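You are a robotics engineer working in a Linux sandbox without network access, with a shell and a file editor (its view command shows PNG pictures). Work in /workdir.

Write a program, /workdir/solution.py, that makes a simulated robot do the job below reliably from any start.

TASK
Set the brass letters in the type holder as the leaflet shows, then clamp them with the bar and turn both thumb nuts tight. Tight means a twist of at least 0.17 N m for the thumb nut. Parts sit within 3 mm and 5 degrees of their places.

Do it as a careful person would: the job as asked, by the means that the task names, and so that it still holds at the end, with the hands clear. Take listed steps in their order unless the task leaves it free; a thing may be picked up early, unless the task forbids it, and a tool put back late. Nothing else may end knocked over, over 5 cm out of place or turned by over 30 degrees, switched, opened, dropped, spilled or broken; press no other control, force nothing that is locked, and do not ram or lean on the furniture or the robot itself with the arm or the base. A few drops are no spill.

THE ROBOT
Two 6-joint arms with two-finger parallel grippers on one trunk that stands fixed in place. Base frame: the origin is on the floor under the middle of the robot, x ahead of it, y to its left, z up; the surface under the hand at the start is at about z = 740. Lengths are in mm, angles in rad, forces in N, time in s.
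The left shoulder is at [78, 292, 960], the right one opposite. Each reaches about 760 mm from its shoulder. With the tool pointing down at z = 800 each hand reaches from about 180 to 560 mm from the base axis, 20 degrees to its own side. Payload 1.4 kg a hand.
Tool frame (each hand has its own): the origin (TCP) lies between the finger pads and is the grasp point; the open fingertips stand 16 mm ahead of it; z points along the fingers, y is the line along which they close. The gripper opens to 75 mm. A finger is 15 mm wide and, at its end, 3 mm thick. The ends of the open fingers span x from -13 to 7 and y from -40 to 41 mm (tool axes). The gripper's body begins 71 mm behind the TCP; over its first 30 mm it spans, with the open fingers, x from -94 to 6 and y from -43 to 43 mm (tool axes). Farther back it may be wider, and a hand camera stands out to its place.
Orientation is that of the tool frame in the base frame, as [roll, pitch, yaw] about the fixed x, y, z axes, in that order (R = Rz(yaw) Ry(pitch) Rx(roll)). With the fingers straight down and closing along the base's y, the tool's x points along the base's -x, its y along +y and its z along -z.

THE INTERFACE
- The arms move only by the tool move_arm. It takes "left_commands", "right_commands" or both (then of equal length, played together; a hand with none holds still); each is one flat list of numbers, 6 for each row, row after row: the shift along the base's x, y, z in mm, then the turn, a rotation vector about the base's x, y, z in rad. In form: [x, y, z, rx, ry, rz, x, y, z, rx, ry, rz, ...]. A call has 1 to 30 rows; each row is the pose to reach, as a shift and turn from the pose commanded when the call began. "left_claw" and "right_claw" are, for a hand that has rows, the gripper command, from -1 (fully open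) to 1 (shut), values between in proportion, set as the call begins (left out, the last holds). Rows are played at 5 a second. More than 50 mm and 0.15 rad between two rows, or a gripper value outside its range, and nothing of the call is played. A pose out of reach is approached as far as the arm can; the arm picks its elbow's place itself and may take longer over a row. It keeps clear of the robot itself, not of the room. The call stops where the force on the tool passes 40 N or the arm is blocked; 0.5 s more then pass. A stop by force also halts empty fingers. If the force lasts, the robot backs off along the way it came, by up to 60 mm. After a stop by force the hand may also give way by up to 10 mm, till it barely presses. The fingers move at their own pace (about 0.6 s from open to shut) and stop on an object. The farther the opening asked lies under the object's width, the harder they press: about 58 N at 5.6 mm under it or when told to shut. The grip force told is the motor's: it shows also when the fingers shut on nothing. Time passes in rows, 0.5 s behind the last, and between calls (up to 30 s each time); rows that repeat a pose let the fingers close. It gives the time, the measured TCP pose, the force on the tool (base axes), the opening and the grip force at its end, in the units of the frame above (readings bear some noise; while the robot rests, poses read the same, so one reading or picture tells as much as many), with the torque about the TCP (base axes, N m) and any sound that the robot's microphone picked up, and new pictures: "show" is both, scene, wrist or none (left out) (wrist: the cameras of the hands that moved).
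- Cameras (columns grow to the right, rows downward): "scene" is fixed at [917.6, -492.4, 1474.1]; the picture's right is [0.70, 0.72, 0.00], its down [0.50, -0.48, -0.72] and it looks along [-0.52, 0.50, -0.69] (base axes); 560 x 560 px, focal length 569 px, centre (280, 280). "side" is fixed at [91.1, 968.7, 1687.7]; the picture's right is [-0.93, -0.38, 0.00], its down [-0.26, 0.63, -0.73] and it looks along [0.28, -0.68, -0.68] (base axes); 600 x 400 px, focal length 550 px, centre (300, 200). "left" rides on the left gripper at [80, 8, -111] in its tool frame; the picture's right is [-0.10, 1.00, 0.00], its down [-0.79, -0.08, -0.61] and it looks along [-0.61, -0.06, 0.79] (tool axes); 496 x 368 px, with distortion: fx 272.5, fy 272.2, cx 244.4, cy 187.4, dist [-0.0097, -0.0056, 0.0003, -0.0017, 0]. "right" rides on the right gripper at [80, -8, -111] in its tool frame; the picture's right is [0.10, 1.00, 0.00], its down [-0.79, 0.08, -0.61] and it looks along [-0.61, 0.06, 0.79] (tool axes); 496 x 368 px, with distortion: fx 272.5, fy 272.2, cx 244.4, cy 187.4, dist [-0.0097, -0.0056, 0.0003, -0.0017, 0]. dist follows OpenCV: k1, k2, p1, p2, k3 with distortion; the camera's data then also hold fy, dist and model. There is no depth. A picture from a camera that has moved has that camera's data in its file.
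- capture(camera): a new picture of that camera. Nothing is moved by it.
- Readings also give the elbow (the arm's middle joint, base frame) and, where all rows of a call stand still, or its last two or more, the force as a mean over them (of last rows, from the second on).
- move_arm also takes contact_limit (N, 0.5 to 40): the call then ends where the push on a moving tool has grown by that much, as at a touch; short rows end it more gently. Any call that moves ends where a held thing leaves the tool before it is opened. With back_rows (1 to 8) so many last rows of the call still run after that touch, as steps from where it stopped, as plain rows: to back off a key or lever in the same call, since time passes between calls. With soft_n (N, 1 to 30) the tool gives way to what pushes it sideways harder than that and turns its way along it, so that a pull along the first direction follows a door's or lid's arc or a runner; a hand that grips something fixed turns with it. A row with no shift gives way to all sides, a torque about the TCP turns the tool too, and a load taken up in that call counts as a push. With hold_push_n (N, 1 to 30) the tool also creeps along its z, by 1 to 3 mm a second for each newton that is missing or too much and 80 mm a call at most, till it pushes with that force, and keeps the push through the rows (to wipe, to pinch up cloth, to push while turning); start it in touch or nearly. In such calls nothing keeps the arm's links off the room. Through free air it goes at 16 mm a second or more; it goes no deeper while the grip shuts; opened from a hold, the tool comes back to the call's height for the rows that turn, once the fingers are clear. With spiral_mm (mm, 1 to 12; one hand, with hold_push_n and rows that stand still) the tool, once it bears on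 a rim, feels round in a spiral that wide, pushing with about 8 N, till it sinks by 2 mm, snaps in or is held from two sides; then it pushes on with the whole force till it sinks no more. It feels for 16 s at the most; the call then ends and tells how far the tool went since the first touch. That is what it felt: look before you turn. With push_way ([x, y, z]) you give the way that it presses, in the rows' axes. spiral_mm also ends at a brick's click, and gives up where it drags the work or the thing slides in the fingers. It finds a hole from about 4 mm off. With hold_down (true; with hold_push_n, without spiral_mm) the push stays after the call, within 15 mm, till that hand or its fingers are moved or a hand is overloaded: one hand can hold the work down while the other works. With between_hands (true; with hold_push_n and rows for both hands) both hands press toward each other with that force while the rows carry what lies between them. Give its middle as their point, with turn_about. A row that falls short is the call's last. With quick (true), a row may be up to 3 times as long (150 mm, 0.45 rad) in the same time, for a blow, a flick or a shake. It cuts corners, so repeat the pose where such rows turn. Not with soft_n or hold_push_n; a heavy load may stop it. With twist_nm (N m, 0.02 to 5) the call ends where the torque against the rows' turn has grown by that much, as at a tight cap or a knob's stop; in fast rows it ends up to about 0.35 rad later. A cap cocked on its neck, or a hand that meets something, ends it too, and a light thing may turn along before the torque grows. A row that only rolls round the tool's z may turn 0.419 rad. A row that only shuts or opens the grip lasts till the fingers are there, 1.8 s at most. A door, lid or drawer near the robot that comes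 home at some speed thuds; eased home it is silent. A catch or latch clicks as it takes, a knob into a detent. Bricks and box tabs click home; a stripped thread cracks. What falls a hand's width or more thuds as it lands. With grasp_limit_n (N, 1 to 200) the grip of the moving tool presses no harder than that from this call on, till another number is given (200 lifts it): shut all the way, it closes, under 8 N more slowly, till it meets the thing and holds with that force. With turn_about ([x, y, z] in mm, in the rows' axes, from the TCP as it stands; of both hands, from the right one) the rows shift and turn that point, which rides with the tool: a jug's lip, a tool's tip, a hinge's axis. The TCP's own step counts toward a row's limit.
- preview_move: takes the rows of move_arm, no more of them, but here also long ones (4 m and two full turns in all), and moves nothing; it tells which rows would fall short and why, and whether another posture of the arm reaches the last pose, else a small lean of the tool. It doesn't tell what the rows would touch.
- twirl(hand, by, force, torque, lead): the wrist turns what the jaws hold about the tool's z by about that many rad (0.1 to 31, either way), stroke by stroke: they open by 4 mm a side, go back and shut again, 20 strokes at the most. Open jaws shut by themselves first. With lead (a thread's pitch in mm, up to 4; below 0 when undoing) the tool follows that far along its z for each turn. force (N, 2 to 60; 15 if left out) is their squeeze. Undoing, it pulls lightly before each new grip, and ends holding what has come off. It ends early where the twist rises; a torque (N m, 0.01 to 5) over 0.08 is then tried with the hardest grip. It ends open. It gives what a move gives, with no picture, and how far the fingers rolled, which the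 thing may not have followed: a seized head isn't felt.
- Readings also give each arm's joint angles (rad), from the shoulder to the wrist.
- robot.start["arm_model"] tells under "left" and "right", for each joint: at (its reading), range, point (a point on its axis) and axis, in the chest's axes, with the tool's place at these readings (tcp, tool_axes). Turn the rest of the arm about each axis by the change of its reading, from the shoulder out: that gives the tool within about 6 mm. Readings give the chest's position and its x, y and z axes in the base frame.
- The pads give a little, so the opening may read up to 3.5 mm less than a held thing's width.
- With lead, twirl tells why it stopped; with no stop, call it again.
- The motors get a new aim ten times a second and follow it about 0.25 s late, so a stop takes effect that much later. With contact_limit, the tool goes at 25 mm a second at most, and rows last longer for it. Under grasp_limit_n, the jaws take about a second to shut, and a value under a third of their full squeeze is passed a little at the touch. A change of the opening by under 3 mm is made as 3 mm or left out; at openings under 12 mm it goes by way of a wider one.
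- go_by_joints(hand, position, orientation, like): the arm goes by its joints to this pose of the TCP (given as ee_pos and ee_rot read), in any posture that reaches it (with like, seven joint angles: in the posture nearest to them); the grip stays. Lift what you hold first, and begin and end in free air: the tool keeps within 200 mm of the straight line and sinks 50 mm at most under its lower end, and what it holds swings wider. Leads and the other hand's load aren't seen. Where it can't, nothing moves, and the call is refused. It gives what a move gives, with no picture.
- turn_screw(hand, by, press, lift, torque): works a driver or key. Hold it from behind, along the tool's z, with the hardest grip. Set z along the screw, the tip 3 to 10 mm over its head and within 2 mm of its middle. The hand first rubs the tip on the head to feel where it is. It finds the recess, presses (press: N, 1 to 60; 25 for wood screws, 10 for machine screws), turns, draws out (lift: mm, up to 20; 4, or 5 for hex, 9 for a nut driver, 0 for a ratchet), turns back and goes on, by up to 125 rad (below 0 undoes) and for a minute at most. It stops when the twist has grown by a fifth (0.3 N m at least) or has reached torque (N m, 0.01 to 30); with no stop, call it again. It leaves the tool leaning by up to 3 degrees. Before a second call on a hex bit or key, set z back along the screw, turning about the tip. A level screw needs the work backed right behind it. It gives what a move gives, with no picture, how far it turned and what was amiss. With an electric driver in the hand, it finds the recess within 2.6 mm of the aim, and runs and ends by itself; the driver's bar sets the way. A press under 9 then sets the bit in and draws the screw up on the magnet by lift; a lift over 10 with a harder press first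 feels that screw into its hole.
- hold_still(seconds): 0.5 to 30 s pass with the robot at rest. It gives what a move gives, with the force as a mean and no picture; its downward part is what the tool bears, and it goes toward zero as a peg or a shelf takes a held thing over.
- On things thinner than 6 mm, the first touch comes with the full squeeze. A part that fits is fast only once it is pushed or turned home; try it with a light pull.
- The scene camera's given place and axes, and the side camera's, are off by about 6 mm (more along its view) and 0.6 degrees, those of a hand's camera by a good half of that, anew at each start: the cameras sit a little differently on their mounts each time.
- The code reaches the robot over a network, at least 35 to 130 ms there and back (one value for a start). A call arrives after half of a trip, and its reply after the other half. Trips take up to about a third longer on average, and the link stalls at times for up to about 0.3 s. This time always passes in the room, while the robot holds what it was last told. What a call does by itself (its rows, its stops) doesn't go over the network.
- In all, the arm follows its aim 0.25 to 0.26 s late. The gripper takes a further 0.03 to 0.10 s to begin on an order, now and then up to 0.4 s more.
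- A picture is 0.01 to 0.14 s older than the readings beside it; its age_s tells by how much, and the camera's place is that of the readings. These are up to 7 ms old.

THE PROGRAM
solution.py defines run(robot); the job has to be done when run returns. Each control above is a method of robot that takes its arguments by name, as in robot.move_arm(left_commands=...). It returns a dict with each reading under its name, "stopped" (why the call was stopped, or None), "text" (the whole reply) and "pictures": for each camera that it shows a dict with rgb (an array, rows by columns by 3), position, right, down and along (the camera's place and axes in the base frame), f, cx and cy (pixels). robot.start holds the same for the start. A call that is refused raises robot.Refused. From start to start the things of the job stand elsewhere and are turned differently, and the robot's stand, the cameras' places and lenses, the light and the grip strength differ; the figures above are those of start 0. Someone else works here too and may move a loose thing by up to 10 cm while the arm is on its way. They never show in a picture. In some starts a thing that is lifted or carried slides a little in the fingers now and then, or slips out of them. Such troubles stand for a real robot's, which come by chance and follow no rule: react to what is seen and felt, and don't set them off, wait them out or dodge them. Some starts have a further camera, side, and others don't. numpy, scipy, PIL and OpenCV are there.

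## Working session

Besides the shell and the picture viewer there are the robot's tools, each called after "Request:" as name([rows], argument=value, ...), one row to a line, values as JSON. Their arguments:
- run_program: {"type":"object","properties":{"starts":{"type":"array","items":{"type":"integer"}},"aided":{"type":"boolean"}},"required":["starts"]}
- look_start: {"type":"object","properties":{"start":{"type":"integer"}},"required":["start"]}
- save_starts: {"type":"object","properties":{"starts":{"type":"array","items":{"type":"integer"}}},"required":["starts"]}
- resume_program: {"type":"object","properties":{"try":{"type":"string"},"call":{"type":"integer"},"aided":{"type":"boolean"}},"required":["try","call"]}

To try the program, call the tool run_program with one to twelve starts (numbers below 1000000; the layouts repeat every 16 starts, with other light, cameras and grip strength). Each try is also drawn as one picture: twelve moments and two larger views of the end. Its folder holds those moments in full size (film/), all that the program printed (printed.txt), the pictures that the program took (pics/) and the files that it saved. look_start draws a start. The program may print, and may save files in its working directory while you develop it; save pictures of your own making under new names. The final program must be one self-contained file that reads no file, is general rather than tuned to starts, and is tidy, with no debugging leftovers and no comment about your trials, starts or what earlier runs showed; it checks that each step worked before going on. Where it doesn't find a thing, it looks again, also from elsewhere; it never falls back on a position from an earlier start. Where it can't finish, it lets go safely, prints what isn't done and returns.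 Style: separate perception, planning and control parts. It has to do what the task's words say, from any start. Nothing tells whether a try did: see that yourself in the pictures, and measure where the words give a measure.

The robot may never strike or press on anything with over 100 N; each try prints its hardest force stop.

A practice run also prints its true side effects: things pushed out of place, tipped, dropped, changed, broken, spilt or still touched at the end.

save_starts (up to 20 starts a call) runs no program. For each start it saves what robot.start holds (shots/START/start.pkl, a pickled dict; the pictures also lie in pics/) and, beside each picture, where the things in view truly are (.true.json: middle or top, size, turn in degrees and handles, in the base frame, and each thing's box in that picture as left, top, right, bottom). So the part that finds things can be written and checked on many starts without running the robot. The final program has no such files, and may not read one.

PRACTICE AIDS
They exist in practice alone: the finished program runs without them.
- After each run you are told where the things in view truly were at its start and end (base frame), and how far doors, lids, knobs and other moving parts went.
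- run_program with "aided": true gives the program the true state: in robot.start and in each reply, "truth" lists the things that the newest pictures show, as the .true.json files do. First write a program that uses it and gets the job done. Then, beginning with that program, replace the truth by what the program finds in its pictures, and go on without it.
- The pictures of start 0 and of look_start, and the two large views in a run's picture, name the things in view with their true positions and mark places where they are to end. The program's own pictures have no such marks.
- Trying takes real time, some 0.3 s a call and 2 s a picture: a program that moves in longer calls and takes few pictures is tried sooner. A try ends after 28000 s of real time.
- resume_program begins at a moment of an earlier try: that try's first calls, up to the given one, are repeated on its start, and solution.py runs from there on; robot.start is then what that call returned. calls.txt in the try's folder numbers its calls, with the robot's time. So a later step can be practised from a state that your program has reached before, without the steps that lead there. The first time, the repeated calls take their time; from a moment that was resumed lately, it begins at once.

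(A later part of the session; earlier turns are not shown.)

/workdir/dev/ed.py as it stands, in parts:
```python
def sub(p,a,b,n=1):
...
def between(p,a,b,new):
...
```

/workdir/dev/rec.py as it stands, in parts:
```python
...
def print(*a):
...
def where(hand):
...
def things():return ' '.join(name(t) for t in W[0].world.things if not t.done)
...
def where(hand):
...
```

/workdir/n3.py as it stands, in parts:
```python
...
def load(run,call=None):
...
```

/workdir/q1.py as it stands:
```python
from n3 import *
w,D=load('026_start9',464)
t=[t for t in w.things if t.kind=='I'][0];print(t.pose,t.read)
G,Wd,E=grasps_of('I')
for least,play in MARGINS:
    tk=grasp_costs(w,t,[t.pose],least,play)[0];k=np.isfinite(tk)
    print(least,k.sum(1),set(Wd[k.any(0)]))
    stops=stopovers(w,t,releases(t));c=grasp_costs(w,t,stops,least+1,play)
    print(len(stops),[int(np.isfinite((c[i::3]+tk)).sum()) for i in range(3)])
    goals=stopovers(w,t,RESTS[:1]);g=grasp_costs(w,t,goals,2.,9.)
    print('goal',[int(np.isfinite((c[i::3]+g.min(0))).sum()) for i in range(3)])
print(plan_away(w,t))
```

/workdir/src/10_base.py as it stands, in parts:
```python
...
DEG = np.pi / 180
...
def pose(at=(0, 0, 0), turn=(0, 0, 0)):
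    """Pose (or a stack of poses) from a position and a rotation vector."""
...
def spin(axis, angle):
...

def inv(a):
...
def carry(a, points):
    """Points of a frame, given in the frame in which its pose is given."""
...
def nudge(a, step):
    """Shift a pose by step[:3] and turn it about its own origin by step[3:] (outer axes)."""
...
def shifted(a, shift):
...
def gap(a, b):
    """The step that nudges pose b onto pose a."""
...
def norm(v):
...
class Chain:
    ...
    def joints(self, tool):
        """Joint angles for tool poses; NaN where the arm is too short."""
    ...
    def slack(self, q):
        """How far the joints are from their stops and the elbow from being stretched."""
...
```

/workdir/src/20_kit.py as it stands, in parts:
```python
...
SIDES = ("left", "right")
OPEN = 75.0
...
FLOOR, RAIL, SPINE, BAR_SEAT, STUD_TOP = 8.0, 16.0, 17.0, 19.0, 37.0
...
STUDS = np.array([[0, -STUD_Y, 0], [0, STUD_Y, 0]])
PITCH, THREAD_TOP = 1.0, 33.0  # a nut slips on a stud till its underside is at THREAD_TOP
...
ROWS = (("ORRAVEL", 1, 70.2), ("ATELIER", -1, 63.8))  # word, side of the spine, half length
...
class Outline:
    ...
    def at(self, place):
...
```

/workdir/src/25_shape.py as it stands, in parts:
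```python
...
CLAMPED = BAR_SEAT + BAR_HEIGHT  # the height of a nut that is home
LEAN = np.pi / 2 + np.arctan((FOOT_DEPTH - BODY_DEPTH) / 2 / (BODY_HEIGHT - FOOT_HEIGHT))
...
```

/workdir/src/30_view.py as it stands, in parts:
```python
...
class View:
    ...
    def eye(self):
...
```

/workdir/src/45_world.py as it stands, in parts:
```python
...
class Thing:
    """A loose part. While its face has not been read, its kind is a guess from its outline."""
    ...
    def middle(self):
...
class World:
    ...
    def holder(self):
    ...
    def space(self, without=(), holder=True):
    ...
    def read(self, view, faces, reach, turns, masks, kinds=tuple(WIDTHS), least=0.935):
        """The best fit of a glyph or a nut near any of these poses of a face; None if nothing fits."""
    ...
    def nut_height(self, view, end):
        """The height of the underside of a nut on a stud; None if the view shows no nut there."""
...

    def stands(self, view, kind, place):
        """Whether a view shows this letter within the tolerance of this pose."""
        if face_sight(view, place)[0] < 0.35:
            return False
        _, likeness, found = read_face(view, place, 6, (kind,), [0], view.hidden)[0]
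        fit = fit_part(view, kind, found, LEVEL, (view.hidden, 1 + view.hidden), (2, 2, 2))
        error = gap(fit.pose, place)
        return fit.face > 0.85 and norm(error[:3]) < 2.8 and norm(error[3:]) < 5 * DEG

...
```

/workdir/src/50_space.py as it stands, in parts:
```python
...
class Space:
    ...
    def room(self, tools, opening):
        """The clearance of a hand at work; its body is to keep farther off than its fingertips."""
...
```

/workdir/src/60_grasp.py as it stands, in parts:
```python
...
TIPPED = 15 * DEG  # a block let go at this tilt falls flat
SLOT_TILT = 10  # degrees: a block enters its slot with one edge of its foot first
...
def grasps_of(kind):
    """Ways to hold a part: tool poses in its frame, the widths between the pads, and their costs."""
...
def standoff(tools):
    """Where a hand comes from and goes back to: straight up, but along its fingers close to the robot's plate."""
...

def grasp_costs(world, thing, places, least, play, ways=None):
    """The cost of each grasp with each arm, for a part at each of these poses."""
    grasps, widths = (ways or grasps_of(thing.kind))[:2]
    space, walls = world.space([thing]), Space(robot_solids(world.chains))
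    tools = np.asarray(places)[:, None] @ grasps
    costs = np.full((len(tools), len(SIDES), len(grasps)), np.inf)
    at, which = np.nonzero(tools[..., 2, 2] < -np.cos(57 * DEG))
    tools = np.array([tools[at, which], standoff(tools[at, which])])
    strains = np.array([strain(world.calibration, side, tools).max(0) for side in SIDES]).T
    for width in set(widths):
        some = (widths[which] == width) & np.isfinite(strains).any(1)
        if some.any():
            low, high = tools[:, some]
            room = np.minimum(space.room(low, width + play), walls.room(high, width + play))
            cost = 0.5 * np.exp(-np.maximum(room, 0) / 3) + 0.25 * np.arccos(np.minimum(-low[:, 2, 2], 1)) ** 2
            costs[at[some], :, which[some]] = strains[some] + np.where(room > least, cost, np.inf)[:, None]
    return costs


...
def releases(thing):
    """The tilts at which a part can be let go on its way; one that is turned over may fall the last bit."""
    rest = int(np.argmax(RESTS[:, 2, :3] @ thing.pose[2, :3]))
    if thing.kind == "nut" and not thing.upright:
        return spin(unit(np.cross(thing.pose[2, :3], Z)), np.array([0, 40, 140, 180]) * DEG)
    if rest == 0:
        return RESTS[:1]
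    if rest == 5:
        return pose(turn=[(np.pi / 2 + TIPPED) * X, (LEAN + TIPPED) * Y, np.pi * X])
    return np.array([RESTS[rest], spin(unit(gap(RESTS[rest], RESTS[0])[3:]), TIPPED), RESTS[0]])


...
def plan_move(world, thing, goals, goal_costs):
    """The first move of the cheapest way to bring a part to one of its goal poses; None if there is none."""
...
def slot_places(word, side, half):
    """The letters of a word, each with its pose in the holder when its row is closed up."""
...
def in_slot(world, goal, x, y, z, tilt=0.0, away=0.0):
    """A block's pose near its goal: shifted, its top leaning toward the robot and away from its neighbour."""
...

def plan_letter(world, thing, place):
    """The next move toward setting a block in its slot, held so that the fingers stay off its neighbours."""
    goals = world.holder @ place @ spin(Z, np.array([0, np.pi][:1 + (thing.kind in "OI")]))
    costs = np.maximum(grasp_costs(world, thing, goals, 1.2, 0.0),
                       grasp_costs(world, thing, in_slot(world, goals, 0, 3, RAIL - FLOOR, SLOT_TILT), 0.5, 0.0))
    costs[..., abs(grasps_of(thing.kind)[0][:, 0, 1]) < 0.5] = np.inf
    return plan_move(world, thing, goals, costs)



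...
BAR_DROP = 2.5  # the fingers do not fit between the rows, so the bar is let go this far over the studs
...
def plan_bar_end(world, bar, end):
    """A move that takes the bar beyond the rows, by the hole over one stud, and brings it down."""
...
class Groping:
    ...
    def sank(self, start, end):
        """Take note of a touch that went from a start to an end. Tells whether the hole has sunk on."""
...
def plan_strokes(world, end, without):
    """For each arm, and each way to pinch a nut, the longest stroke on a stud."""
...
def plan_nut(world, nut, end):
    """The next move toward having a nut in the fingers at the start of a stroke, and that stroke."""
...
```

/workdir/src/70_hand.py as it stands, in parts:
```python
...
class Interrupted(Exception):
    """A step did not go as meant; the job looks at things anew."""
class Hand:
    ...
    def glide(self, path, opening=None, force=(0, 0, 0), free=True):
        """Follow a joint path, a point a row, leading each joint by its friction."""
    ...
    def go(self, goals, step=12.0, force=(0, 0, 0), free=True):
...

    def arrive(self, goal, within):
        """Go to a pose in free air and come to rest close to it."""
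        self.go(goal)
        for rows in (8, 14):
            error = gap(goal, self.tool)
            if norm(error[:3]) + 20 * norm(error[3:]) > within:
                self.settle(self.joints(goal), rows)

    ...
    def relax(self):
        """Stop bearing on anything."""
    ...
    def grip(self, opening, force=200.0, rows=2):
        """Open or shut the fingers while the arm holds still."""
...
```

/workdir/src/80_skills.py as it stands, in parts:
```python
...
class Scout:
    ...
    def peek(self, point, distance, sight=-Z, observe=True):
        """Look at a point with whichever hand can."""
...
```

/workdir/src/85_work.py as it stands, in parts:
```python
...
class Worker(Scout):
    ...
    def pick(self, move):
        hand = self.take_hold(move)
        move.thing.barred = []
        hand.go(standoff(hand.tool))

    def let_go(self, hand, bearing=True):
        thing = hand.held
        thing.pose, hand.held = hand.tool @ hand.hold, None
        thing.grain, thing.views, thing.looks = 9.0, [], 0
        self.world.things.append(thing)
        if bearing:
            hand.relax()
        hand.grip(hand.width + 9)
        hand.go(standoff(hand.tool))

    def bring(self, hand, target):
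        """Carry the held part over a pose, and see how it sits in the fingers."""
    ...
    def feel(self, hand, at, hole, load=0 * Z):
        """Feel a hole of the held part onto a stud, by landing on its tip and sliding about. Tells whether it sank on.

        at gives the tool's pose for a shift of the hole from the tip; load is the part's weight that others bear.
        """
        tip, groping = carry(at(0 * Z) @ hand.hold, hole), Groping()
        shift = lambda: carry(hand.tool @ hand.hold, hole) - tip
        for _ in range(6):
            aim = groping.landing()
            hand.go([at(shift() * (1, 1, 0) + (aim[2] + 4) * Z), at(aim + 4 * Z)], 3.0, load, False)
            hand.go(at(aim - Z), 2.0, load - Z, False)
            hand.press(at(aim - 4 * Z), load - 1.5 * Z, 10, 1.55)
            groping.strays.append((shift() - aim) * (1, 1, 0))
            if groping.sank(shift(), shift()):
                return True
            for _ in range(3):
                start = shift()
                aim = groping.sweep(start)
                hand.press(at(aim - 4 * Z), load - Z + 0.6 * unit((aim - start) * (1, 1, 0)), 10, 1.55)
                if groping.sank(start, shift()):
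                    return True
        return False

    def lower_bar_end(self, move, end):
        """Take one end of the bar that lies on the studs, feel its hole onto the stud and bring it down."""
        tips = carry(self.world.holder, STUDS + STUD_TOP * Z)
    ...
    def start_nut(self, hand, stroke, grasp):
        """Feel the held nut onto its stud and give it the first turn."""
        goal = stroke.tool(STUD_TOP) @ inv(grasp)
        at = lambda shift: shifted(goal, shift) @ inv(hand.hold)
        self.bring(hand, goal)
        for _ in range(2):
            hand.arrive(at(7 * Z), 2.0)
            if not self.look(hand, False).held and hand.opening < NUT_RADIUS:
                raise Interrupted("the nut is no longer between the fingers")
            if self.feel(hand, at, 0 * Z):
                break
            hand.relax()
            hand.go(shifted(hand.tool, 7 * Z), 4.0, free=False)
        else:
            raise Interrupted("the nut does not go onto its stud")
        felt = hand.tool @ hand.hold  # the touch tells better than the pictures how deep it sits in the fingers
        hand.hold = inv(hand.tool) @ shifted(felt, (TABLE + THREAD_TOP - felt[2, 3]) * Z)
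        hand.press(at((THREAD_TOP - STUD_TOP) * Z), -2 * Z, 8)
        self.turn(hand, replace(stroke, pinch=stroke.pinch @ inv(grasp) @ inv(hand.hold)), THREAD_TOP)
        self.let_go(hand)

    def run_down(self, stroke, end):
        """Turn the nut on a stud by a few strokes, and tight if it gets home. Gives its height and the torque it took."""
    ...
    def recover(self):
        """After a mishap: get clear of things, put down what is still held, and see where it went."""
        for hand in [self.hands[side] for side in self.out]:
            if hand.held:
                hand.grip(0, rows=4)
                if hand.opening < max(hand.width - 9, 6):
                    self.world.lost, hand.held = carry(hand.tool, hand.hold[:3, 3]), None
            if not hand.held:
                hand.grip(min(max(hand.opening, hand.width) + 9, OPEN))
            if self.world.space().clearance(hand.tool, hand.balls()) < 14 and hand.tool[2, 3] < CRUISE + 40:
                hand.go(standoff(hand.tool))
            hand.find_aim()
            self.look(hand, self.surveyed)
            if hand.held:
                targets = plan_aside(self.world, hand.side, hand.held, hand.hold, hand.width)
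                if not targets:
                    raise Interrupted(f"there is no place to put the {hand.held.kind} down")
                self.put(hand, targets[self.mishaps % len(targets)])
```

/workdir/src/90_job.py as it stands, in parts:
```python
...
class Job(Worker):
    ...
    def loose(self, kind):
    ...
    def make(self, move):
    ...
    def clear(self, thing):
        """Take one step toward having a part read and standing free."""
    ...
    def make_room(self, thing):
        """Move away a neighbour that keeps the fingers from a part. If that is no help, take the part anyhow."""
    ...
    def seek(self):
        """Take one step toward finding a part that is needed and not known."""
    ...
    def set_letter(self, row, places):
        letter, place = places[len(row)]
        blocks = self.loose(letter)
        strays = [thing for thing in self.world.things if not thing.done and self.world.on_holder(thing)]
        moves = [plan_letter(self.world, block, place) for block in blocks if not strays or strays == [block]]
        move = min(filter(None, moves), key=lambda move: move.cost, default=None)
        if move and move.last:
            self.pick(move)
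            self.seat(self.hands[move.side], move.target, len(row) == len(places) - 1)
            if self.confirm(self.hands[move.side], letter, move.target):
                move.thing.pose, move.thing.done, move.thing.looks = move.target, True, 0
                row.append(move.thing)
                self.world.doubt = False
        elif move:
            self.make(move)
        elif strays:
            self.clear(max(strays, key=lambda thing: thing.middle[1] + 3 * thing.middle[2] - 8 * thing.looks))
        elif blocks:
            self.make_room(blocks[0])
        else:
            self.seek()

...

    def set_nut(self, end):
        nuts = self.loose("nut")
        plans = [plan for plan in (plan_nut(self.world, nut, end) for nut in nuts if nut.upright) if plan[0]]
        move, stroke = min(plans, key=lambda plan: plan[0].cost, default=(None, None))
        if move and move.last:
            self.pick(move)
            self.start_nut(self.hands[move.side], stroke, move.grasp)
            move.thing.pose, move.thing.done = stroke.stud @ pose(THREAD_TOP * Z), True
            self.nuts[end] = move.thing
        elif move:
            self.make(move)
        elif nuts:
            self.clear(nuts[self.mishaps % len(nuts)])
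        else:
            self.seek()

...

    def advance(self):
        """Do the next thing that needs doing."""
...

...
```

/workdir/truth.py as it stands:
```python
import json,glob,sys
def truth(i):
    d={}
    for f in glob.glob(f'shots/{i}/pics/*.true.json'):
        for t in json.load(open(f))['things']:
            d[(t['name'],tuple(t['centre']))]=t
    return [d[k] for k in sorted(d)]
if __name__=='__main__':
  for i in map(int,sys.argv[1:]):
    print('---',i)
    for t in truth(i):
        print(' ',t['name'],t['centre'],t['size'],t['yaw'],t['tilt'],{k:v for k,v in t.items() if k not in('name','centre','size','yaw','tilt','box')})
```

```bash
cd /workdir && cat > q2.py <<'E'
from n3 import *
w,D=load('026_start4',260)
print([(t.kind,t.middle.round(),t.done) for t in w.things if t.kind in 'OR'])
t=[t for t in w.things if t.kind=='R'][0]
place=slot_places(*ROWS[0])[1][1]
goals=w.holder@place[None]
G,Wd,E=grasps_of('R')
ok=abs(G[:,0,1])>=.5
for least in (1.2,0,-1,-2,-50):
    a=grasp_costs(w,t,goals,least,0.)[0][:,ok];b=grasp_costs(w,t,in_slot(w,goals,0,3,RAIL-FLOOR,SLOT_TILT),least-.7,0.)[0][:,ok]
    print(least,np.isfinite(a).sum(1),np.isfinite(b).sum(1),np.isfinite(a+b).sum(1))
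tools=goals[0]@G[ok]
k=tools[:,2,2]<-np.cos(57*DEG)
for side in SIDES:
  q=w.calibration.joints(side,tools[k]);q2=w.calibration.joints(side,standoff(tools[k]));room=w.space([t]).room(tools[k],18.)
  print(side)
  for T,a,b,r in zip(tools[k],q,q2,room):
    if r>-1 and np.isfinite(a).all():print(T[:3,2].round(2),T[:3,0].round(1),'room %.1f'%r,'slack %.2f %.2f'%(w.chains[side].slack(a),w.chains[side].slack(b)),(a/DEG).round(),(b/DEG).round())
E
python q2.py | head -60; python - <<'E'
from truth import truth
for s in range(16):
    T=truth(s);H=[t for t in T if 'holder' in t['name']][0]
    print(s,H['centre'][:2],[(t['name'].split()[1],round(t['tilt'])) for t in T if 'letter' in t['name'] and t['tilt']>3])
E
```

```text
[('R', array([604., 262., 763.]), False), ('R', array([ 606., -222.,  763.]), False), ('R', array([ 557., -463.,  755.]), False), ('O', array([559., -66., 763.]), True)]
1.2 [0 0] [12 38] [0 0]
0 [0 3] [13 44] [0 3]
-1 [ 0 27] [13 49] [ 0 25]
-2 [ 0 27] [14 50] [ 0 25]
-50 [ 5 38] [17 60] [ 5 38]
left
[ 0.   -0.64 -0.77] [ 0.  -0.8  0.6] room 1.6 slack 0.02 0.02 [ -20.   75.   47.   44.   38. -117.] [ -20.   70.   46.   50.   38. -117.]
[ 0.   -0.64 -0.77] [ 0.  -0.8  0.6] room -1.0 slack 0.01 0.02 [ -21.   76.   46.   44.   38. -117.] [ -21.   71.   46.   50.   38. -117.]
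[ 0.   -0.64 -0.77] [ 0.  -0.8  0.6] room 5.3 slack 0.01 0.01 [ -21.   75.   46.   45.   38. -117.] [ -21.   70.   45.   51.   38. -117.]
[ 0.   -0.64 -0.77] [ 0.  -0.8  0.6] room 2.3 slack 0.01 0.01 [ -21.   76.   46.   44.   37. -118.] [ -21.   71.   45.   50.   37. -118.]
[ 0.   -0.64 -0.77] [ 0.  -0.8  0.6] room 3.9 slack 0.00 0.00 [ -21.   75.   46.   45.   37. -118.] [ -21.   70.   44.   51.   37. -118.]
[ 0.   -0.64 -0.77] [ 0.  -0.8  0.6] room 1.4 slack -0.00 -0.00 [ -21.   76.   45.   45.   37. -118.] [ -21.   71.   44.   51.   37. -118.]
[ 0.   -0.5  -0.87] [ 0.  -0.9  0.5] room 7.9 slack 0.03 0.03 [ -22.   78.   35.   57.   28. -117.] [ -22.   75.   30.   65.   28. -116.]
[ 0.   -0.5  -0.87] [ 0.  -0.9  0.5] room 4.4 slack 0.02 0.02 [ -23.   78.   34.   57.   28. -117.] [ -23.   75.   30.   65.   28. -117.]
[ 0.   -0.5  -0.87] [ 0.  -0.9  0.5] room 6.4 slack 0.02 0.02 [ -23.   78.   33.   58.   28. -117.] [ -23.   76.   27.   66.   28. -117.]
[ 0.   -0.5  -0.87] [ 0.  -0.9  0.5] room 4.4 slack 0.01 0.01 [ -23.   79.   32.   58.   28. -117.] [ -23.   77.   27.   66.   28. -117.]
[ 0.   -0.5  -0.87] [ 0.  -0.9  0.5] room 2.1 slack 0.01 0.01 [ -23.   79.   31.   59.   28. -117.] [ -23.   78.   23.   68.   28. -117.]
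[ 0.   -0.5  -0.87] [ 0.  -0.9  0.5] room 0.4 slack 0.01 0.01 [ -23.   80.   30.   59.   28. -118.] [ -23.   78.   23.   68.   28. -118.]
right
[-0.    0.5  -0.87] [ 0.  -0.9 -0.5] room 1.6 slack 0.47 0.27 [ 22.  71.  37.  61. -29. -66.] [ 22.  73.  24.  73. -29. -66.]
[-0.    0.5  -0.87] [ 0.  -0.9 -0.5] room 1.8 slack 0.48 0.28 [ 22.  72.  36.  61. -29. -65.] [ 22.  73.  24.  72. -29. -65.]
[-0.    0.5  -0.87] [ 0.  -0.9 -0.5] room -0.0 slack 0.49 0.31 [ 22.  71.  38.  60. -29. -66.] [ 22.  71.  28.  70. -29. -66.]
[-0.    0.5  -0.87] [ 0.  -0.9 -0.5] room -0.0 slack 0.50 0.32 [ 22.  71.  38.  60. -29. -66.] [ 22.  71.  28.  70. -29. -66.]
[-0.    0.5  -0.87] [ 0.  -0.9 -0.5] room -0.0 slack 0.51 0.33 [ 21.  70.  40.  59. -29. -66.] [ 21.  70.  31.  69. -29. -67.]
[-0.    0.5  -0.87] [ 0.  -0.9 -0.5] room -0.0 slack 0.51 0.34 [ 22.  71.  40.  59. -29. -66.] [ 22.  70.  31.  68. -29. -66.]
[-0.    0.64 -0.77] [ 0.  -0.8 -0.6] room 0.0 slack 0.68 0.53 [ 19.  66.  51.  49. -39. -66.] [ 19.  63.  45.  57. -39. -67.]
[-0.    0.64 -0.77] [ 0.  -0.8 -0.6] room 0.3 slack 0.68 0.54 [ 19.  66.  51.  49. -39. -66.] [ 19.  63.  45.  57. -39. -66.]
[-0.    0.64 -0.77] [ 0.  -0.8 -0.6] room -0.0 slack 0.68 0.55 [ 19.  66.  52.  49. -39. -67.] [ 19.  63.  47.  57. -39. -67.]
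[-0.    0.64 -0.77] [ 0.  -0.8 -0.6] room -0.0 slack 0.69 0.56 [ 19.  66.  52.  48. -39. -67.] [ 19.  63.  47.  56. -39. -67.]
[-0.    0.64 -0.77] [ 0.  -0.8 -0.6] room -0.0 slack 0.69 0.56 [ 18.  66.  53.  48. -39. -67.] [ 18.  63.  48.  56. -39. -67.]
[-0.    0.64 -0.77] [ 0.  -0.8 -0.6] room -0.0 slack 0.70 0.57 [ 19.  66.  52.  48. -39. -67.] [ 18.  63.  48.  56. -39. -67.]
[-0.    0.77 -0.64] [ 0.  -0.6 -0.8] room -0.0 slack 0.69 0.69 [ 16.  63.  60.  40. -49. -67.] [ 16.  60.  56.  47. -49. -67.]
[-0.    0.77 -0.64] [ 0.  -0.6 -0.8] room -0.0 slack 0.69 0.69 [ 16.  64.  60.  39. -49. -66.] [ 16.  60.  56.  46. -49. -66.]
[-0.    0.77 -0.64] [ 0.  -0.6 -0.8] room -0.0 slack 0.68 0.68 [ 16.  64.  60.  39. -49. -67.] [ 16.  60.  57.  47. -49. -67.]
[-0.    0.77 -0.64] [ 0.  -0.6 -0.8] room -0.0 slack 0.69 0.69 [ 16.  64.  60.  39. -49. -67.] [ 16.  60.  57.  46. -49. -67.]
[-0.    0.77 -0.64] [ 0.  -0.6 -0.8] room -0.0 slack 0.68 0.68 [ 15.  64.  61.  39. -49. -68.] [ 15.  60.  58.  46. -49. -68.]
[-0.    0.5  -0.87] [-0.   0.9  0.5] room -0.0 slack 0.23 0.23 [ 13.  67.  56.  50. -30. 105.] [ 13.  63.  54.  57. -30. 105.]
[-0.    0.5  -0.87] [-0.   0.9  0.5] room -1.0 slack 0.23 0.23 [ 14.  68.  56.  50. -30. 105.] [ 14.  63.  54.  56. -30. 105.]
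[-0.    0.5  -0.87] [-0.   0.9  0.5] room -0.0 slack 0.23 0.23 [ 14.  67.  56.  51. -30. 105.] [ 14.  63.  53.  57. -30. 105.]
[-0.    0.5  -0.87] [-0.   0.9  0.5] room -0.0 slack 0.22 0.22 [ 14.  68.  55.  50. -30. 105.] [ 14.  64.  53.  57. -30. 105.]
[-0.    0.5  -0.87] [-0.   0.9  0.5] room -0.0 slack 0.22 0.22 [ 14.  67.  55.  51. -30. 106.] [ 14.  63.  52.  58. -30. 106.]
[-0.    0.5  -0.87] [-0.   0.9  0.5] room -0.0 slack 0.21 0.21 [ 15.  68.  55.  50. -30. 106.] [ 15.  64.  52.  57. -30. 106.]
[-0.    0.34 -0.94] [-0.   0.9  0.3] room -0.0 slack 0.20 0.20 [ 16.  68.  49.  58. -20. 106.] [ 16.  65.  44.  66. -20. 106.]
[-0.    0.34 -0.94] [-0.   0.9  0.3] room -0.0 slack 0.20 0.20 [ 16.  69.  49.  58. -20. 106.] [ 16.  65.  45.  65. -20. 106.]
[-0.    0.34 -0.94] [-0.   0.9  0.3] room -0.0 slack 0.19 0.20 [ 17.  68.  48.  59. -20. 107.] [ 17.  66.  43.  67. -20. 107.]
[-0.    0.34 -0.94] [-0.   0.9  0.3] room -0.0 slack 0.19 0.19 [ 17.  69.  48.  58. -20. 107.] [ 17.  66.  44.  66. -20. 107.]
[-0.    0.34 -0.94] [-0.   0.9  0.3] room 0.3 slack 0.19 0.19 [ 17.  69.  47.  59. -20. 107.] [ 17.  66.  42.  67. -20. 107.]
[-0.    0.34 -0.94] [-0.   0.9  0.3] room -0.0 slack 0.18 0.18 [ 17.  69.  47.  59. -20. 108.] [ 17.  66.  42.  67. -20. 107.]
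[-0.    0.17 -0.98] [-0.   1.   0.2] room -0.0 slack 0.16 0.15 [ 19.  72.  37.  69. -11. 109.] [ 19.  72.  26.  79. -11. 109.]
[-0.    0.17 -0.98] [-0.   1.   0.2] room -0.0 slack 0.16 0.16 [ 19.  73.  37.  68. -11. 109.] [ 19.  72.  27.  78. -11. 109.]
[-0.    0.17 -0.98] [-0.   1.   0.2] room -0.0 slack 0.15 0.11 [ 20.  73.  35.  70. -11. 109.] [ 20.  74.  22.  81. -11. 109.]
[-0.    0.17 -0.98] [-0.   1.   0.2] room -0.0 slack 0.15 0.14 [ 20.  73.  35.  69. -11. 109.] [ 20.  74.  24.  80. -11. 109.]
[-0.    0.17 -0.98] [-0.   1.   0.2] room 2.3 slack 0.15 -1.00 [ 20.  74.  33.  71. -11. 110.] [ 20.  nan  nan  nan -10. 110.]
[-0.    0.17 -0.98] [-0.   1.   0.2] room 0.4 slack 0.14 0.07 [ 20.  74.  33.  70. -11. 110.] [ 20.  78.  16.  84. -11. 110.]
0 [480.0, -5.0] [('e', 96), ('e', 90), ('i', 90), ('l', 96)]
1 [380.0, -55.0] [('e', 90)]
2 [530.0, -5.0] [('a', 90), ('i', 90)]
3 [380.0, -5.0] [('i', 96)]
4 [530.0, -5.0] [('i', 96), ('o', 96)]
5 [480.0, -105.0] [('e', 96)]
6 [530.0, -5.0] [('a', 96)]
7 [430.0, -5.0] [('a', 96), ('a', 90)]
8 [530.0, -155.0] [('a', 96), ('v', 16)]
9 [380.0, -155.0] [('i', 96)]
10 [430.0, -105.0] [('i', 90)]
11 [430.0, -105.0] [('i', 90)]
12 [380.0, -55.0] [('i', 90)]
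13 [380.0, -55.0] [('a', 90), ('e', 90), ('o', 90)]
14 [480.0, -5.0] [('e', 90), ('o', 96)]
15 [430.0, -105.0] [('e', 96), ('i', 90), ('l', 90), ('v', 24)]
```

```bash
cd /workdir && cat dev/ed.py && cat > /tmp/e.py <<'E'
from dev.ed import *
sub('src/70_hand.py','''    def arrive(self, goal, within):''','''    def retreat(self):
        """Go up from where the hand works; where the arm is too short for that, it swings back from the shoulder."""
        path = [self.q]
        for q in self.joints(nudge(self.tool, np.outer(np.arange(1, 5) / 4, gap(standoff(self.tool), self.tool)))):
            path.append(q if self.chain.slack(q) > 0.025 else path[-1] - 0.025 * np.eye(6)[1])
        self.glide(path[1:])

    def is_caught(self, load=0 * Z):
        """Pull upward lightly. Tells whether the hand stays where it is."""
        low = self.tool
        self.go(shifted(low, 9 * Z), 3.0, load, False)
        return gap(self.tool, low)[2] < 3

    def arrive(self, goal, within):''')
s=open('src/85_work.py').read();print(s.count('hand.go(standoff(hand.tool))'));open('src/85_work.py','w').write(s.replace('hand.go(standoff(hand.tool))','hand.retreat()'))
sub('src/85_work.py','''        move.thing.barred = []
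        hand.retreat()
''','''        move.thing.barred = []
        if self.world.stud_under(move.thing) is not None and hand.is_caught():
            self.let_go(hand)
            raise Interrupted(f"the {move.thing.kind} is fast on a stud")
        hand.retreat()
''')
sub('src/85_work.py','''            hand.go([at(shift() * (1, 1, 0) + (aim[2] + 4) * Z), at(aim + 4 * Z)], 3.0, load, False)
''','''            hand.go(at(aim + 4 * Z), 3.0, load, False)
''')
sub('src/85_work.py','''                if groping.sank(start, shift()):
                    return True
        return False
''','''                if groping.sank(start, shift()):
                    return True
            if hand.is_caught(load):  # it had sunk on from the first, and the thread has taken it
                return True
        return False
''')
sub('src/85_work.py','''                break
            hand.relax()
            hand.go(shifted(hand.tool, 7 * Z), 4.0, free=False)
        else:
            raise Interrupted("the nut does not go onto its stud")''','''                break
        else:
            raise Interrupted("the nut does not go onto its stud")''')
sub('src/85_work.py','''            if not hand.held:
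                hand.grip(min(max(hand.opening, hand.width) + 9, OPEN))
''','''            if hand.held:
                hand.held.pose = hand.tool @ hand.hold
                if self.world.stud_under(hand.held) is not None and hand.is_caught():
                    self.let_go(hand)
            if not hand.held:
                hand.grip(min(max(hand.opening, hand.width) + 9, OPEN))
''')
sub('src/45_world.py','''    def stands(self, view, kind, place):''','''    def stud_under(self, thing):
        """The end at whose stud a part seems to sit; None if it is at neither."""
        near = norm(carry(inv(self.holder), thing.middle) - STUDS - THREAD_TOP * Z) < 25
        return int(np.argmax(near)) if near.any() else None

    def stands(self, view, kind, place):''')
sub('src/60_grasp.py','''        return pose(turn=[(np.pi / 2 + TIPPED) * X, (LEAN + TIPPED) * Y, np.pi * X])
''','''        return pose(turn=[(np.pi / 2 + TIPPED) * X, (LEAN + TIPPED) * Y, np.pi * X, TIPPED * X, TIPPED * Y, 0 * X])
''')
sub('src/60_grasp.py','''def grasp_costs(world, thing, places, least, play, ways=None):
    """The cost of each grasp with each arm, for a part at each of these poses."""''','''def grasp_costs(world, thing, places, least, play, ways=None, rise=1.0):
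    """The cost of each grasp with each arm, for a part at each of these poses and up to this share of the standoff."""''')
sub('src/60_grasp.py','''    tools = np.array([tools[at, which], standoff(tools[at, which])])
''','''    tools = np.array([tools[at, which], (1 - rise) * tools[at, which] + rise * standoff(tools[at, which])])
''')
between('src/60_grasp.py','def plan_letter','# ====','''def letter_costs(world, thing, goals, least):
    """The cost of each grasp for setting a block, held by its front and back with the fingers off its neighbours."""
    costs = np.maximum(grasp_costs(world, thing, goals, least, 0.0, rise=0.3),
                       grasp_costs(world, thing, in_slot(world, goals, 0, 3, RAIL - FLOOR, SLOT_TILT), least - 0.7, 0.0))
    return np.where(abs(grasps_of(thing.kind)[0][:, 0, 1]) < 0.5, np.inf, costs)


def plan_letter(world, thing, place):
    """The next move toward setting a block in its slot; at a pinch a finger may graze its neighbour."""
    goals = world.holder @ place @ spin(Z, np.array([0, np.pi][:1 + (thing.kind in "OI")]))
    costs = letter_costs(world, thing, goals, 1.2)
    return plan_move(world, thing, goals, costs if np.isfinite(costs.min()) else letter_costs(world, thing, goals, -0.5))


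''')
sub('src/90_job.py','''            self.make_room(blocks[0])''','''            self.clear(blocks[0])''')
E
PYTHONPATH=. python /tmp/e.py; grep -n "def letter_costs" -B3 -A22 src/60_grasp.py
```

```text
def sub(p,a,b,n=1):
    p='/workdir/'+p;s=open(p).read()
    if s.count(a)<1 or (n and s.count(a)!=n):print('FAILED sub',p,repr(a[:70]),s.count(a));return
    open(p,'w').write(s.replace(a,b))
def between(p,a,b,new):
    p='/workdir/'+p;s=open(p).read()
    try:i=s.index(a);j=s.index(b,i+1) if b else len(s)
    except ValueError:print('FAILED between',p,a,b);return
    open(p,'w').write(s[:i]+new+s[j:])
4
195-    return nudge(goal, np.r_[axes @ (x, y, z), axes @ (-away * DEG, -tilt * DEG, 0)])
196-
197-
198:def letter_costs(world, thing, goals, least):
199-    """The cost of each grasp for setting a block, held by its front and back with the fingers off its neighbours."""
200-    costs = np.maximum(grasp_costs(world, thing, goals, least, 0.0, rise=0.3),
201-                       grasp_costs(world, thing, in_slot(world, goals, 0, 3, RAIL - FLOOR, SLOT_TILT), least - 0.7, 0.0))
202-    return np.where(abs(grasps_of(thing.kind)[0][:, 0, 1]) < 0.5, np.inf, costs)
203-
204-
205-def plan_letter(world, thing, place):
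206-    """The next move toward setting a block in its slot; at a pinch a finger may graze its neighbour."""
207-    goals = world.holder @ place @ spin(Z, np.array([0, np.pi][:1 + (thing.kind in "OI")]))
208-    costs = letter_costs(world, thing, goals, 1.2)
209-    return plan_move(world, thing, goals, costs if np.isfinite(costs.min()) else letter_costs(world, thing, goals, -0.5))
210-
211-
212-# ======================================================================================
213-# Planning: the bar and the nuts
214-# ======================================================================================
215-
216-BAR_DROP = 2.5  # the fingers do not fit between the rows, so the bar is let go this far over the studs
217-
218-
219-def plan_bar(world, bar):
220-    """The move that brings the bar, held at its middle, over the studs."""
```

```bash
cd /workdir && cat > /tmp/e.py <<'E'
from dev.ed import *
between('src/70_hand.py','    def retreat','    def arrive','''    def rise(self, shift, load=0 * Z, free=True):
        """Go up by a shift; where the arm is too short for that, it swings back from the shoulder."""
        path = [self.q]
        for q in self.joints(shifted(self.tool, np.outer(np.arange(1, 5) / 4, shift))):
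            path.append(q if self.chain.slack(q) > 0.025 else path[-1] - shift[2] / 1800 * np.eye(6)[1])
        self.glide(path[1:], force=load, free=free)

    def retreat(self):
        self.rise(gap(standoff(self.tool), self.tool)[:3])

    def is_caught(self, load=0 * Z):
        """Pull upward lightly. Tells whether the hand stays where it is."""
        low = self.tool
        self.rise(9 * Z, load, False)
        return gap(self.tool, low)[2] < 3

''')
sub('src/85_work.py','''            hand.go(at(aim + 4 * Z), 3.0, load, False)
''','''            hand.go([at(shift() * (1, 1, 0) + (aim[2] + 4) * Z), at(aim + 4 * Z)], 3.0, load, False)
''')
sub('src/60_grasp.py','''    costs = letter_costs(world, thing, goals, 1.2)
    return plan_move(world, thing, goals, costs if np.isfinite(costs.min()) else letter_costs(world, thing, goals, -0.5))
''','''    moves = (plan_move(world, thing, goals, letter_costs(world, thing, goals, least)) for least in (1.2, -0.5))
    return next(filter(None, moves), None)
''')
between('src/90_job.py','    def set_nut','    def advance','''    def view_nut(self, end):
        """The height of the nut on a stud, as seen from aside; None if there is none."""
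        view = self.peek(carry(self.world.holder, STUDS[end] + THREAD_TOP * Z), 170, (0.5, 0, -1))
        return view and self.world.nut_height(view, end)

    def note_nut(self, end, height):
        """Take note of what sits on a stud: a nut at this height, or nothing."""
        world = self.world
        world.things = [thing for thing in world.things if thing.kind == "bar" or world.stud_under(thing) != end]
        self.nuts[end] = height and Thing("nut", world.holder @ pose(STUDS[end] + height * Z), True, done=True)
        world.things += filter(None, [self.nuts[end]])

    def set_nut(self, end):
        if any(self.world.stud_under(thing) == end for thing in self.world.things):
            height = self.view_nut(end)
            if height:
                return self.note_nut(end, height)
        nuts = self.loose("nut")
        plans = [plan for plan in (plan_nut(self.world, nut, end) for nut in nuts if nut.upright) if plan[0]]
        move, stroke = min(plans, key=lambda plan: plan[0].cost, default=(None, None))
        if move and move.last:
            self.pick(move)
            self.start_nut(self.hands[move.side], stroke, move.grasp)
            self.note_nut(end, THREAD_TOP)
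        elif move:
            self.make(move)
        elif nuts:
            self.clear(nuts[self.mishaps % len(nuts)])
        else:
            self.seek()

    def tighten(self, end):
        nut = self.nuts[end]
        stroke = min(sum(plan_strokes(self.world, end, [nut]), []), key=lambda stroke: stroke.cost)
        height, torque = self.run_down(stroke, end)
        height = height or self.view_nut(end)
        self.note_nut(end, height)
        if not height:
            self.world.lost = nut.middle
        elif torque >= self.TIGHT and height < CLAMPED + 2.5:
            self.untightened.pop(0)

''')
sub('src/90_job.py','''if thing.kind == "bar" or world.stud_under(thing) != end]''','''if world.stud_under(thing) != end]''')
E
PYTHONPATH=. python /tmp/e.py; cat p1.py | head -40; cat p4.py | head -40
```

```text
exec(open('dev/lib.py').read())
def trueworld(i):
    st=pickle.load(open(f'shots/{i}/start.pkl','rb'));w=World(st);T=truth(i);H=[t for t in T if 'holder' in t['name']][0]['centre']
    c=w.calibration;c.add_fixture(0,[H[0],H[1],0]);c.add_fixture(1,[H[0]-30,H[1]+290,0]);c.add_fixture(2,[H[0]-30,H[1]-290,0])
    for t in T:
        if 'letter' in t['name']:
            k=t['name'].split()[1].upper();rest={0:0,90:1,96:3}.get(t['tilt'],0)
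            turn=spin(Z,(t['yaw']+90)*DEG)@RESTS[rest]
            w.things.append(Thing(k,resting(k,turn,t['centre'],w.grounds(np.array(t['centre']))[0]),True))
    w.things.append(Thing('bar',c.fixture(2)@pose((0,-75,16),np.pi/2*Z),True))
    return w
if __name__=='__main__':
  for i in map(int,sys.argv[1:]):
    w=trueworld(i);out=[];t0=time.time();n=0
    for letter,place in slot_places(*ROWS[0])+slot_places(*ROWS[1]):
        s=letter+':'
        for k in range(5):
            P=[plan_letter(w,t,place) for t in w.things if t.kind==letter and not t.done];P=[p for p in P if p]
            if not P:s+='NONE';break
            m=min(P,key=lambda m:m.cost);G=m.grasp;n+=1
            tl=lambda P:np.arccos(np.clip(-(P@G)[2,2],-1,1))/DEG
            s+='%s%.0f>%.0f(%.1f)'%(m.side[0],tl(m.thing.pose),tl(m.target),m.cost) if k==0 else ' %s%.0f>%.0f'%(m.side[0],tl(m.thing.pose),tl(m.target))
            m.thing.pose=m.target
            if not m.last:
                R=m.target.copy();R[:3,3]=0;ups=RESTS[:,2,:3]@R[:3,:3].T;up=ups[np.argmax(ups[:,2])];ax=np.cross(up,Z);R=spin(unit(ax),np.arcsin(norm(ax)))@R
                m.thing.pose=resting(letter,R,m.thing.middle,w.grounds(m.thing.middle)[0])
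            if m.last:m.thing.done=True;break
        out.append(s)
    print(i,w.holder[:2,3],n,'%.0fs'%(time.time()-t0),' | '.join(out),flush=True)
exec(open('p1.py').read().split("if __name__")[0])
for i in map(int,sys.argv[1:]):
    w=trueworld(i);t0=time.time();bar=w.things[-1]
    w.things=[t for t in w.things if t.kind in('F','P','bar')]+[Thing(k,w.holder@p,True,done=True) for k,p in slot_places(*ROWS[0])+slot_places(*ROWS[1])]
    tl=lambda T:np.arccos(np.clip(-T[2,2],-1,1))/DEG*np.sign(T[2,0])
    m=plan_bar(w,bar);s='%d %s bar '%(i,w.holder[:2,3].astype(int))+('%s%.0f(%.1f)'%(m.side[0],tl(m.grasp),m.cost) if m else 'NONE')
    bar.pose=w.holder@pose(STUD_TOP*Z)
    for end in (0,1):
        m=plan_bar_end(w,bar,end);s+=' end '+('%s%.0f y%.0f(%.1f)'%(m.side[0],tl(m.grasp),m.grasp[1,3],m.cost) if m else 'NONE')
    bar.pose=w.holder@pose(SPINE*Z)
    for end in (0,1):
        k=min(sum(plan_strokes(w,end,[]),[]),key=lambda k:k.cost);s+=' | %s%.0f %.0f+%.0f(%.1f)'%(k.side[0],tl(k.pinch),k.yaw/DEG,k.angle/DEG,k.cost)
        nut=Thing('nut',w.calibration.fixture(2)@pose((100*end-40,20,8)),True);w.things.append(nut)
        m,k=plan_nut(w,nut,end);s+=' nut '+('%s%.0f %.0f %s(%.1f)'%(m.side[0],tl(m.grasp),k.angle/DEG,'last' if m.last else 'via',m.cost) if m else 'NONE');w.things.pop()
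    print(s,'%.0fs'%(time.time()-t0),flush=True)
```

```bash
cd /workdir && cat > q3.py <<'E'
from n3 import *
import os
runs=sorted(os.path.basename(d) for d in glob.glob('runs/02[46]_start*'))
for run in runs:
    w,D=load(run);i=int(run.split('start')[1])%16
    if run=='026_start5':w,D=load(run,min(k for k in D['states'] if k>0))
    H=[t for t in truth(i) if 'holder' in t['name']][0]['centre'];c=w.calibration;x0=c.x.copy();out=[]
    for hx,hy in ((530,-5),(530,-155),(380,-5),(380,-155),(530,-105)):
        c.x=x0.copy();c.x[60:]+=np.tile([hx-H[0],hy-H[1],0],3);w.things=[];worst=0;bad=''
        for letter,place in slot_places(*ROWS[0])+slot_places(*ROWS[1]):
            t=Thing(letter,w.holder@place,True,done=True);goals=w.holder@place@spin(Z,np.array([0,np.pi][:1+(letter in "OI")]))
            k=letter_costs(w,t,goals,1.2)+grasps_of(letter)[2]
            if not np.isfinite(k.min()):bad+=letter+('(%.1f)'%(letter_costs(w,t,goals,-.5)+grasps_of(letter)[2]).min())
            else:worst=max(worst,k.min())
            w.things.append(t)
        bar=Thing('bar',w.holder@pose(STUD_TOP*Z),True);w.things.append(bar)
        goals=w.holder@pose((STUD_TOP+BAR_DROP)*Z)@spin(Z,np.array([0,np.pi]))
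        if not np.isfinite(grasp_costs(w,bar,goals,.5,8.).min()):bad+=' BAR'
        for end in (0,1):
            if not plan_bar_end(w,bar,end):bad+=' END%d'%end
        bar.pose=w.holder@pose(BAR_SEAT*Z);ang=[]
        for end in (0,1):
            k=min(sum(plan_strokes(w,end,[]),[]),key=lambda k:k.cost);ang.append('%s%.0f'%(k.side[0],k.angle/DEG) if np.isfinite(k.cost) else 'NONE')
        out.append('%.1f %s %s'%(worst,','.join(ang),bad))
    print(run[2:],(x0[60:62]-H[:2]).round(),' | '.join(out),flush=True)
E
time python q3.py; python q1.py | tail -3 | cut -c1-100
```

```text
4_start0 [1. 2.] 0.5 r180,l180  | 0.6 r180,r130  | 0.4 r180,l180  | 0.4 r180,r180  | 0.5 r180,l110 
4_start2 [2. 2.] 0.6 r180,l180  | 0.6 r180,r130  | 0.4 r180,l180  | 0.4 r180,r180  | 0.5 r180,l110 
4_start3 [ -3. -10.] 0.5 r180,l140  | 0.5 r180,r130  | 0.4 r180,l180  | 0.4 r180,r180  | 0.6 r180,r120 
4_start7 [ 9. -3.] 0.9 r150,l140  | 0.9 r180,r130  | 0.4 r180,l180  | 0.4 r180,r180  | 0.6 r180,l110 
6_start1 [ 7. -1.] 0.7 r180,l140  | 0.7 r180,r130  | 0.4 r180,l180  | 0.4 r180,r180  | 0.6 r180,l110 
6_start4 [ 8. -2.] 0.8 r180,l140  | 0.7 r180,r130  | 0.4 r180,l180  | 0.4 r180,r180  | 0.6 r180,l110 
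6_start5 [-2. -3.] 0.6 r180,l180  | 0.6 r180,r130  | 0.4 r180,l180  | 0.4 r180,r180  | 0.5 r180,l110 
6_start6 [ 2. -5.] 0.6 r180,l180  | 0.5 r180,r130  | 0.4 r180,l180  | 0.4 r180,r180  | 0.5 r180,l110 
6_start8 [-1.  3.] 0.6 r180,l180  | 0.6 r180,r130  | 0.4 r180,l180  | 0.4 r180,r180  | 0.5 r180,l110 
6_start9 [-5. -3.] 0.6 r180,l180  | 0.5 r180,r120  | 0.4 r180,l180  | 0.4 r180,r180  | 0.5 r180,l110 
       [  -0.35,   -0.17,    0.92, -213.6 ],
       [  -0.94,    0.  ,   -0.35,  758.79],
       [   0.  ,    0.  ,    0.  ,    1.  ]]), last=np.False_, cost=np.float64(3.9836030998235414))
real	0m50.785s
user	0m45.046s
sys	0m0.945s
```

```bash
cd /workdir && for r in 026_start1 026_start8; do echo == $r; grep -B4 -A1 "^Trying" runs/$r/log.txt | grep -v "^--" | sed -E 's/^  (recover) .*\[/  \1 [/' | cut -c1-125 | head -64; done
```

```text
== 026_start1
survey done t168 [ 386.7  -56.1   -0.   352.1  233.4   -0.   354.8 -346.2   -0. ]
F!(383,167,763) E(351,218,763) P!(254,236,763) R!(456,174,763) O(272,303,763) E!(351,341,763) A(504,354,755) A!(242,191,763) 
  pick O(272,303,763) left w18 cost 1.3 last  [t168 c108]
     look #34 l t180 n71 jump [-0.9 -0.9  0.2]
Trying again: the O is not as it was.
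  recover [t180 c113]
     look #63 r t492 n193 jump [ 0.3 -0.9 -0.5]
     stands L True 0.97 [ 1.  -0.9] -0.7
  pick A(504,354,755) left w21 cost 2.2   [t492 c284]
     look #64 l t507 n64 jump [ 0.1 -1.2  0.3]
Trying again: the A is not as it was.
  recover [t507 c289]
     preview: left hand would fall short: row 17, 18 (row 17: the arm woul ... (row 17: the arm would meet the robot's body; 
     preview: left hand would fall short: row 24, 25 (row 24: the arm woul ... (row 24: the arm would meet the robot's body; 
     preview: left hand would fall short: row 18, 19, 20, 21, 22 (row 18:  ... (row 18: the arm would meet the robot's body; 
     preview: left hand would fall short: row 25, 26, 27, 28, 29 (row 25:  ... (row 25: the arm would meet the robot's body; 
Trying again: the left arm finds no way there.
  recover [t784 c451]
     preview: left hand would fall short: row 16, 17 (row 16: the arm woul ... (row 16: the arm would meet the robot's body; 
     preview: left hand would fall short: row 23, 24 (row 23: the arm woul ... (row 23: the arm would meet the robot's body; 
     preview: left hand would fall short: row 18, 19, 20, 21 (row 18: the  ... (row 18: the arm would meet the robot's body; 
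     preview: left hand would fall short: row 25, 26, 27, 28 (row 25: the  ... (row 25: the arm would meet the robot's body; 
Trying again: the left arm finds no way there.
  recover [t785 c457]
     preview: left hand would fall short: row 18, 19 (row 18: the arm woul ... (row 18: the arm would meet the robot's body; 
     preview: left hand would fall short: row 24, 25 (row 24: the arm woul ... (row 24: the arm would meet the robot's body; 
     preview: left hand would fall short: row 21, 22, 23, 24 (row 21: the  ... (row 21: the arm would meet the robot's body; 
     preview: left hand would fall short: row 26, 27, 28, 29 (row 26: the  ... (row 26: the arm would meet the robot's body; 
Trying again: the left arm finds no way there.
  recover [t789 c463]
     preview: left hand would fall short: row 18, 19 (row 18: the arm woul ... (row 18: the arm would meet the robot's body; 
     preview: left hand would fall short: row 24, 25 (row 24: the arm woul ... (row 24: the arm would meet the robot's body; 
     preview: left hand would fall short: row 20, 21, 22, 23, 24 (row 20:  ... (row 20: the arm would meet the robot's body; 
     preview: left hand would fall short: row 25, 26, 27, 28, 29 (row 25:  ... (row 25: the arm would meet the robot's body; 
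Trying again: the left arm finds no way there.
  recover [t792 c469]
     preview: left hand would fall short: row 15, 16 (row 15: the arm woul ... (row 15: the arm would meet the robot's body; 
     preview: left hand would fall short: row 22, 23 (row 22: the arm woul ... (row 22: the arm would meet the robot's body; 
     preview: left hand would fall short: row 17, 18, 19, 20 (row 17: the  ... (row 17: the arm would meet the robot's body; 
     preview: left hand would fall short: row 24, 25, 26, 27 (row 24: the  ... (row 24: the arm would meet the robot's body; 
Trying again: the left arm finds no way there.
  recover [t795 c475]
     preview: left hand would fall short: row 17, 18 (row 17: the arm woul ... (row 17: the arm would meet the robot's body; 
     preview: left hand would fall short: row 24, 25 (row 24: the arm woul ... (row 24: the arm would meet the robot's body; 
     preview: left hand would fall short: row 19, 20, 21, 22 (row 19: the  ... (row 19: the arm would meet the robot's body; 
     preview: left hand would fall short: row 26, 27, 28, 29 (row 26: the  ... (row 26: the arm would meet the robot's body; 
Trying again: the left arm finds no way there.
  recover [t799 c481]
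     bar end #151 [386.9  55.4 758.1] 1.30 0.73 0.89
     locate_bar True [-0.8 -0.2 19.  -0.3 -0.2 19. ] [386.1 -56.3 763. ]
  pick nut(460,-357,753) right w24 cost 1.3 last  [t1309 c762]
     look #152 r t1320 n58 jump [-0.5  1.2  0.3]
Trying again: the nut is not as it was.
  recover [t1320 c767]
     look #153 r t1321 n62 jump [0.2 0.  0.1]
  pick nut!(460,-357,753) right w24 cost 1.3 last  [t1321 c769]
     look #154 r t1323 n58 jump [-0.1  1.2  0.4]
Trying again: the nut is not as it was.
  recover [t1323 c772]
== 026_start8
     look #80 r t732 n137 jump [-0.1  0.9 -0.5]
     stands T True 0.99 [-0.7 -1.7] 0.1
  pick E(655,199,755) left w18 cost 2.0 last  [t732 c408]
     look #81 l t745 n0 jump [0. 0. 0.]
Trying again: the left hand did not get hold of the E.
  recover [t752 c418]
     look #91 l t858 n97 jump [-0.4 -0.3 -0.3] held [ 0.1  0.1 -0.1  0.1 -0.1  0.1] f0.97 o0.84
     look #92 l t866 n89 jump [ 0.1  0.1 -0. ]
  pick L!(335,-40,755) right w18 cost 1.3 last  [t866 c484]
     look #93 r t881 n118 jump [-0.9  0.1  0.1]
Trying again: the L is not as it was.
  recover [t881 c490]
     look #102 l t966 n68 jump [ 0.4  0.1 -0.2]
     stands I True 0.98 [-0.5  1.2] 2.2
  pick E(655,199,755) left w18 cost 2.3 last  [t966 c540]
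     look #103 l t970 n0 jump [ 0.  0. -0.]
Trying again: the E is not as it was.
  recover [t970 c543]
     look #115 r t1105 n0 jump [ 0.  0. -0.] held UNSEEN
     look #116 r t1113 n0 jump [ 0. -0.  0.]
  pick E(355,-206,755) right w18 cost 1.5 last  [t1113 c608]
     look #117 r t1119 n102 jump [-0.4 -0.9  0.1]
Trying again: the E is not as it was.
  recover [t1119 c611]
  inspect lump?(464,-474,761)  [t1983 c1001]
     look #190 r t1987 n84 jump [0.6 0.3 0.2]
  pick nut!(464,-478,753) right w24 cost 1.6 last  [t1987 c1004]
     look #191 r t1991 n59 jump [0.3 0.6 0.2]
Trying again: the nut is not as it was.
  recover [t1991 c1007]
```

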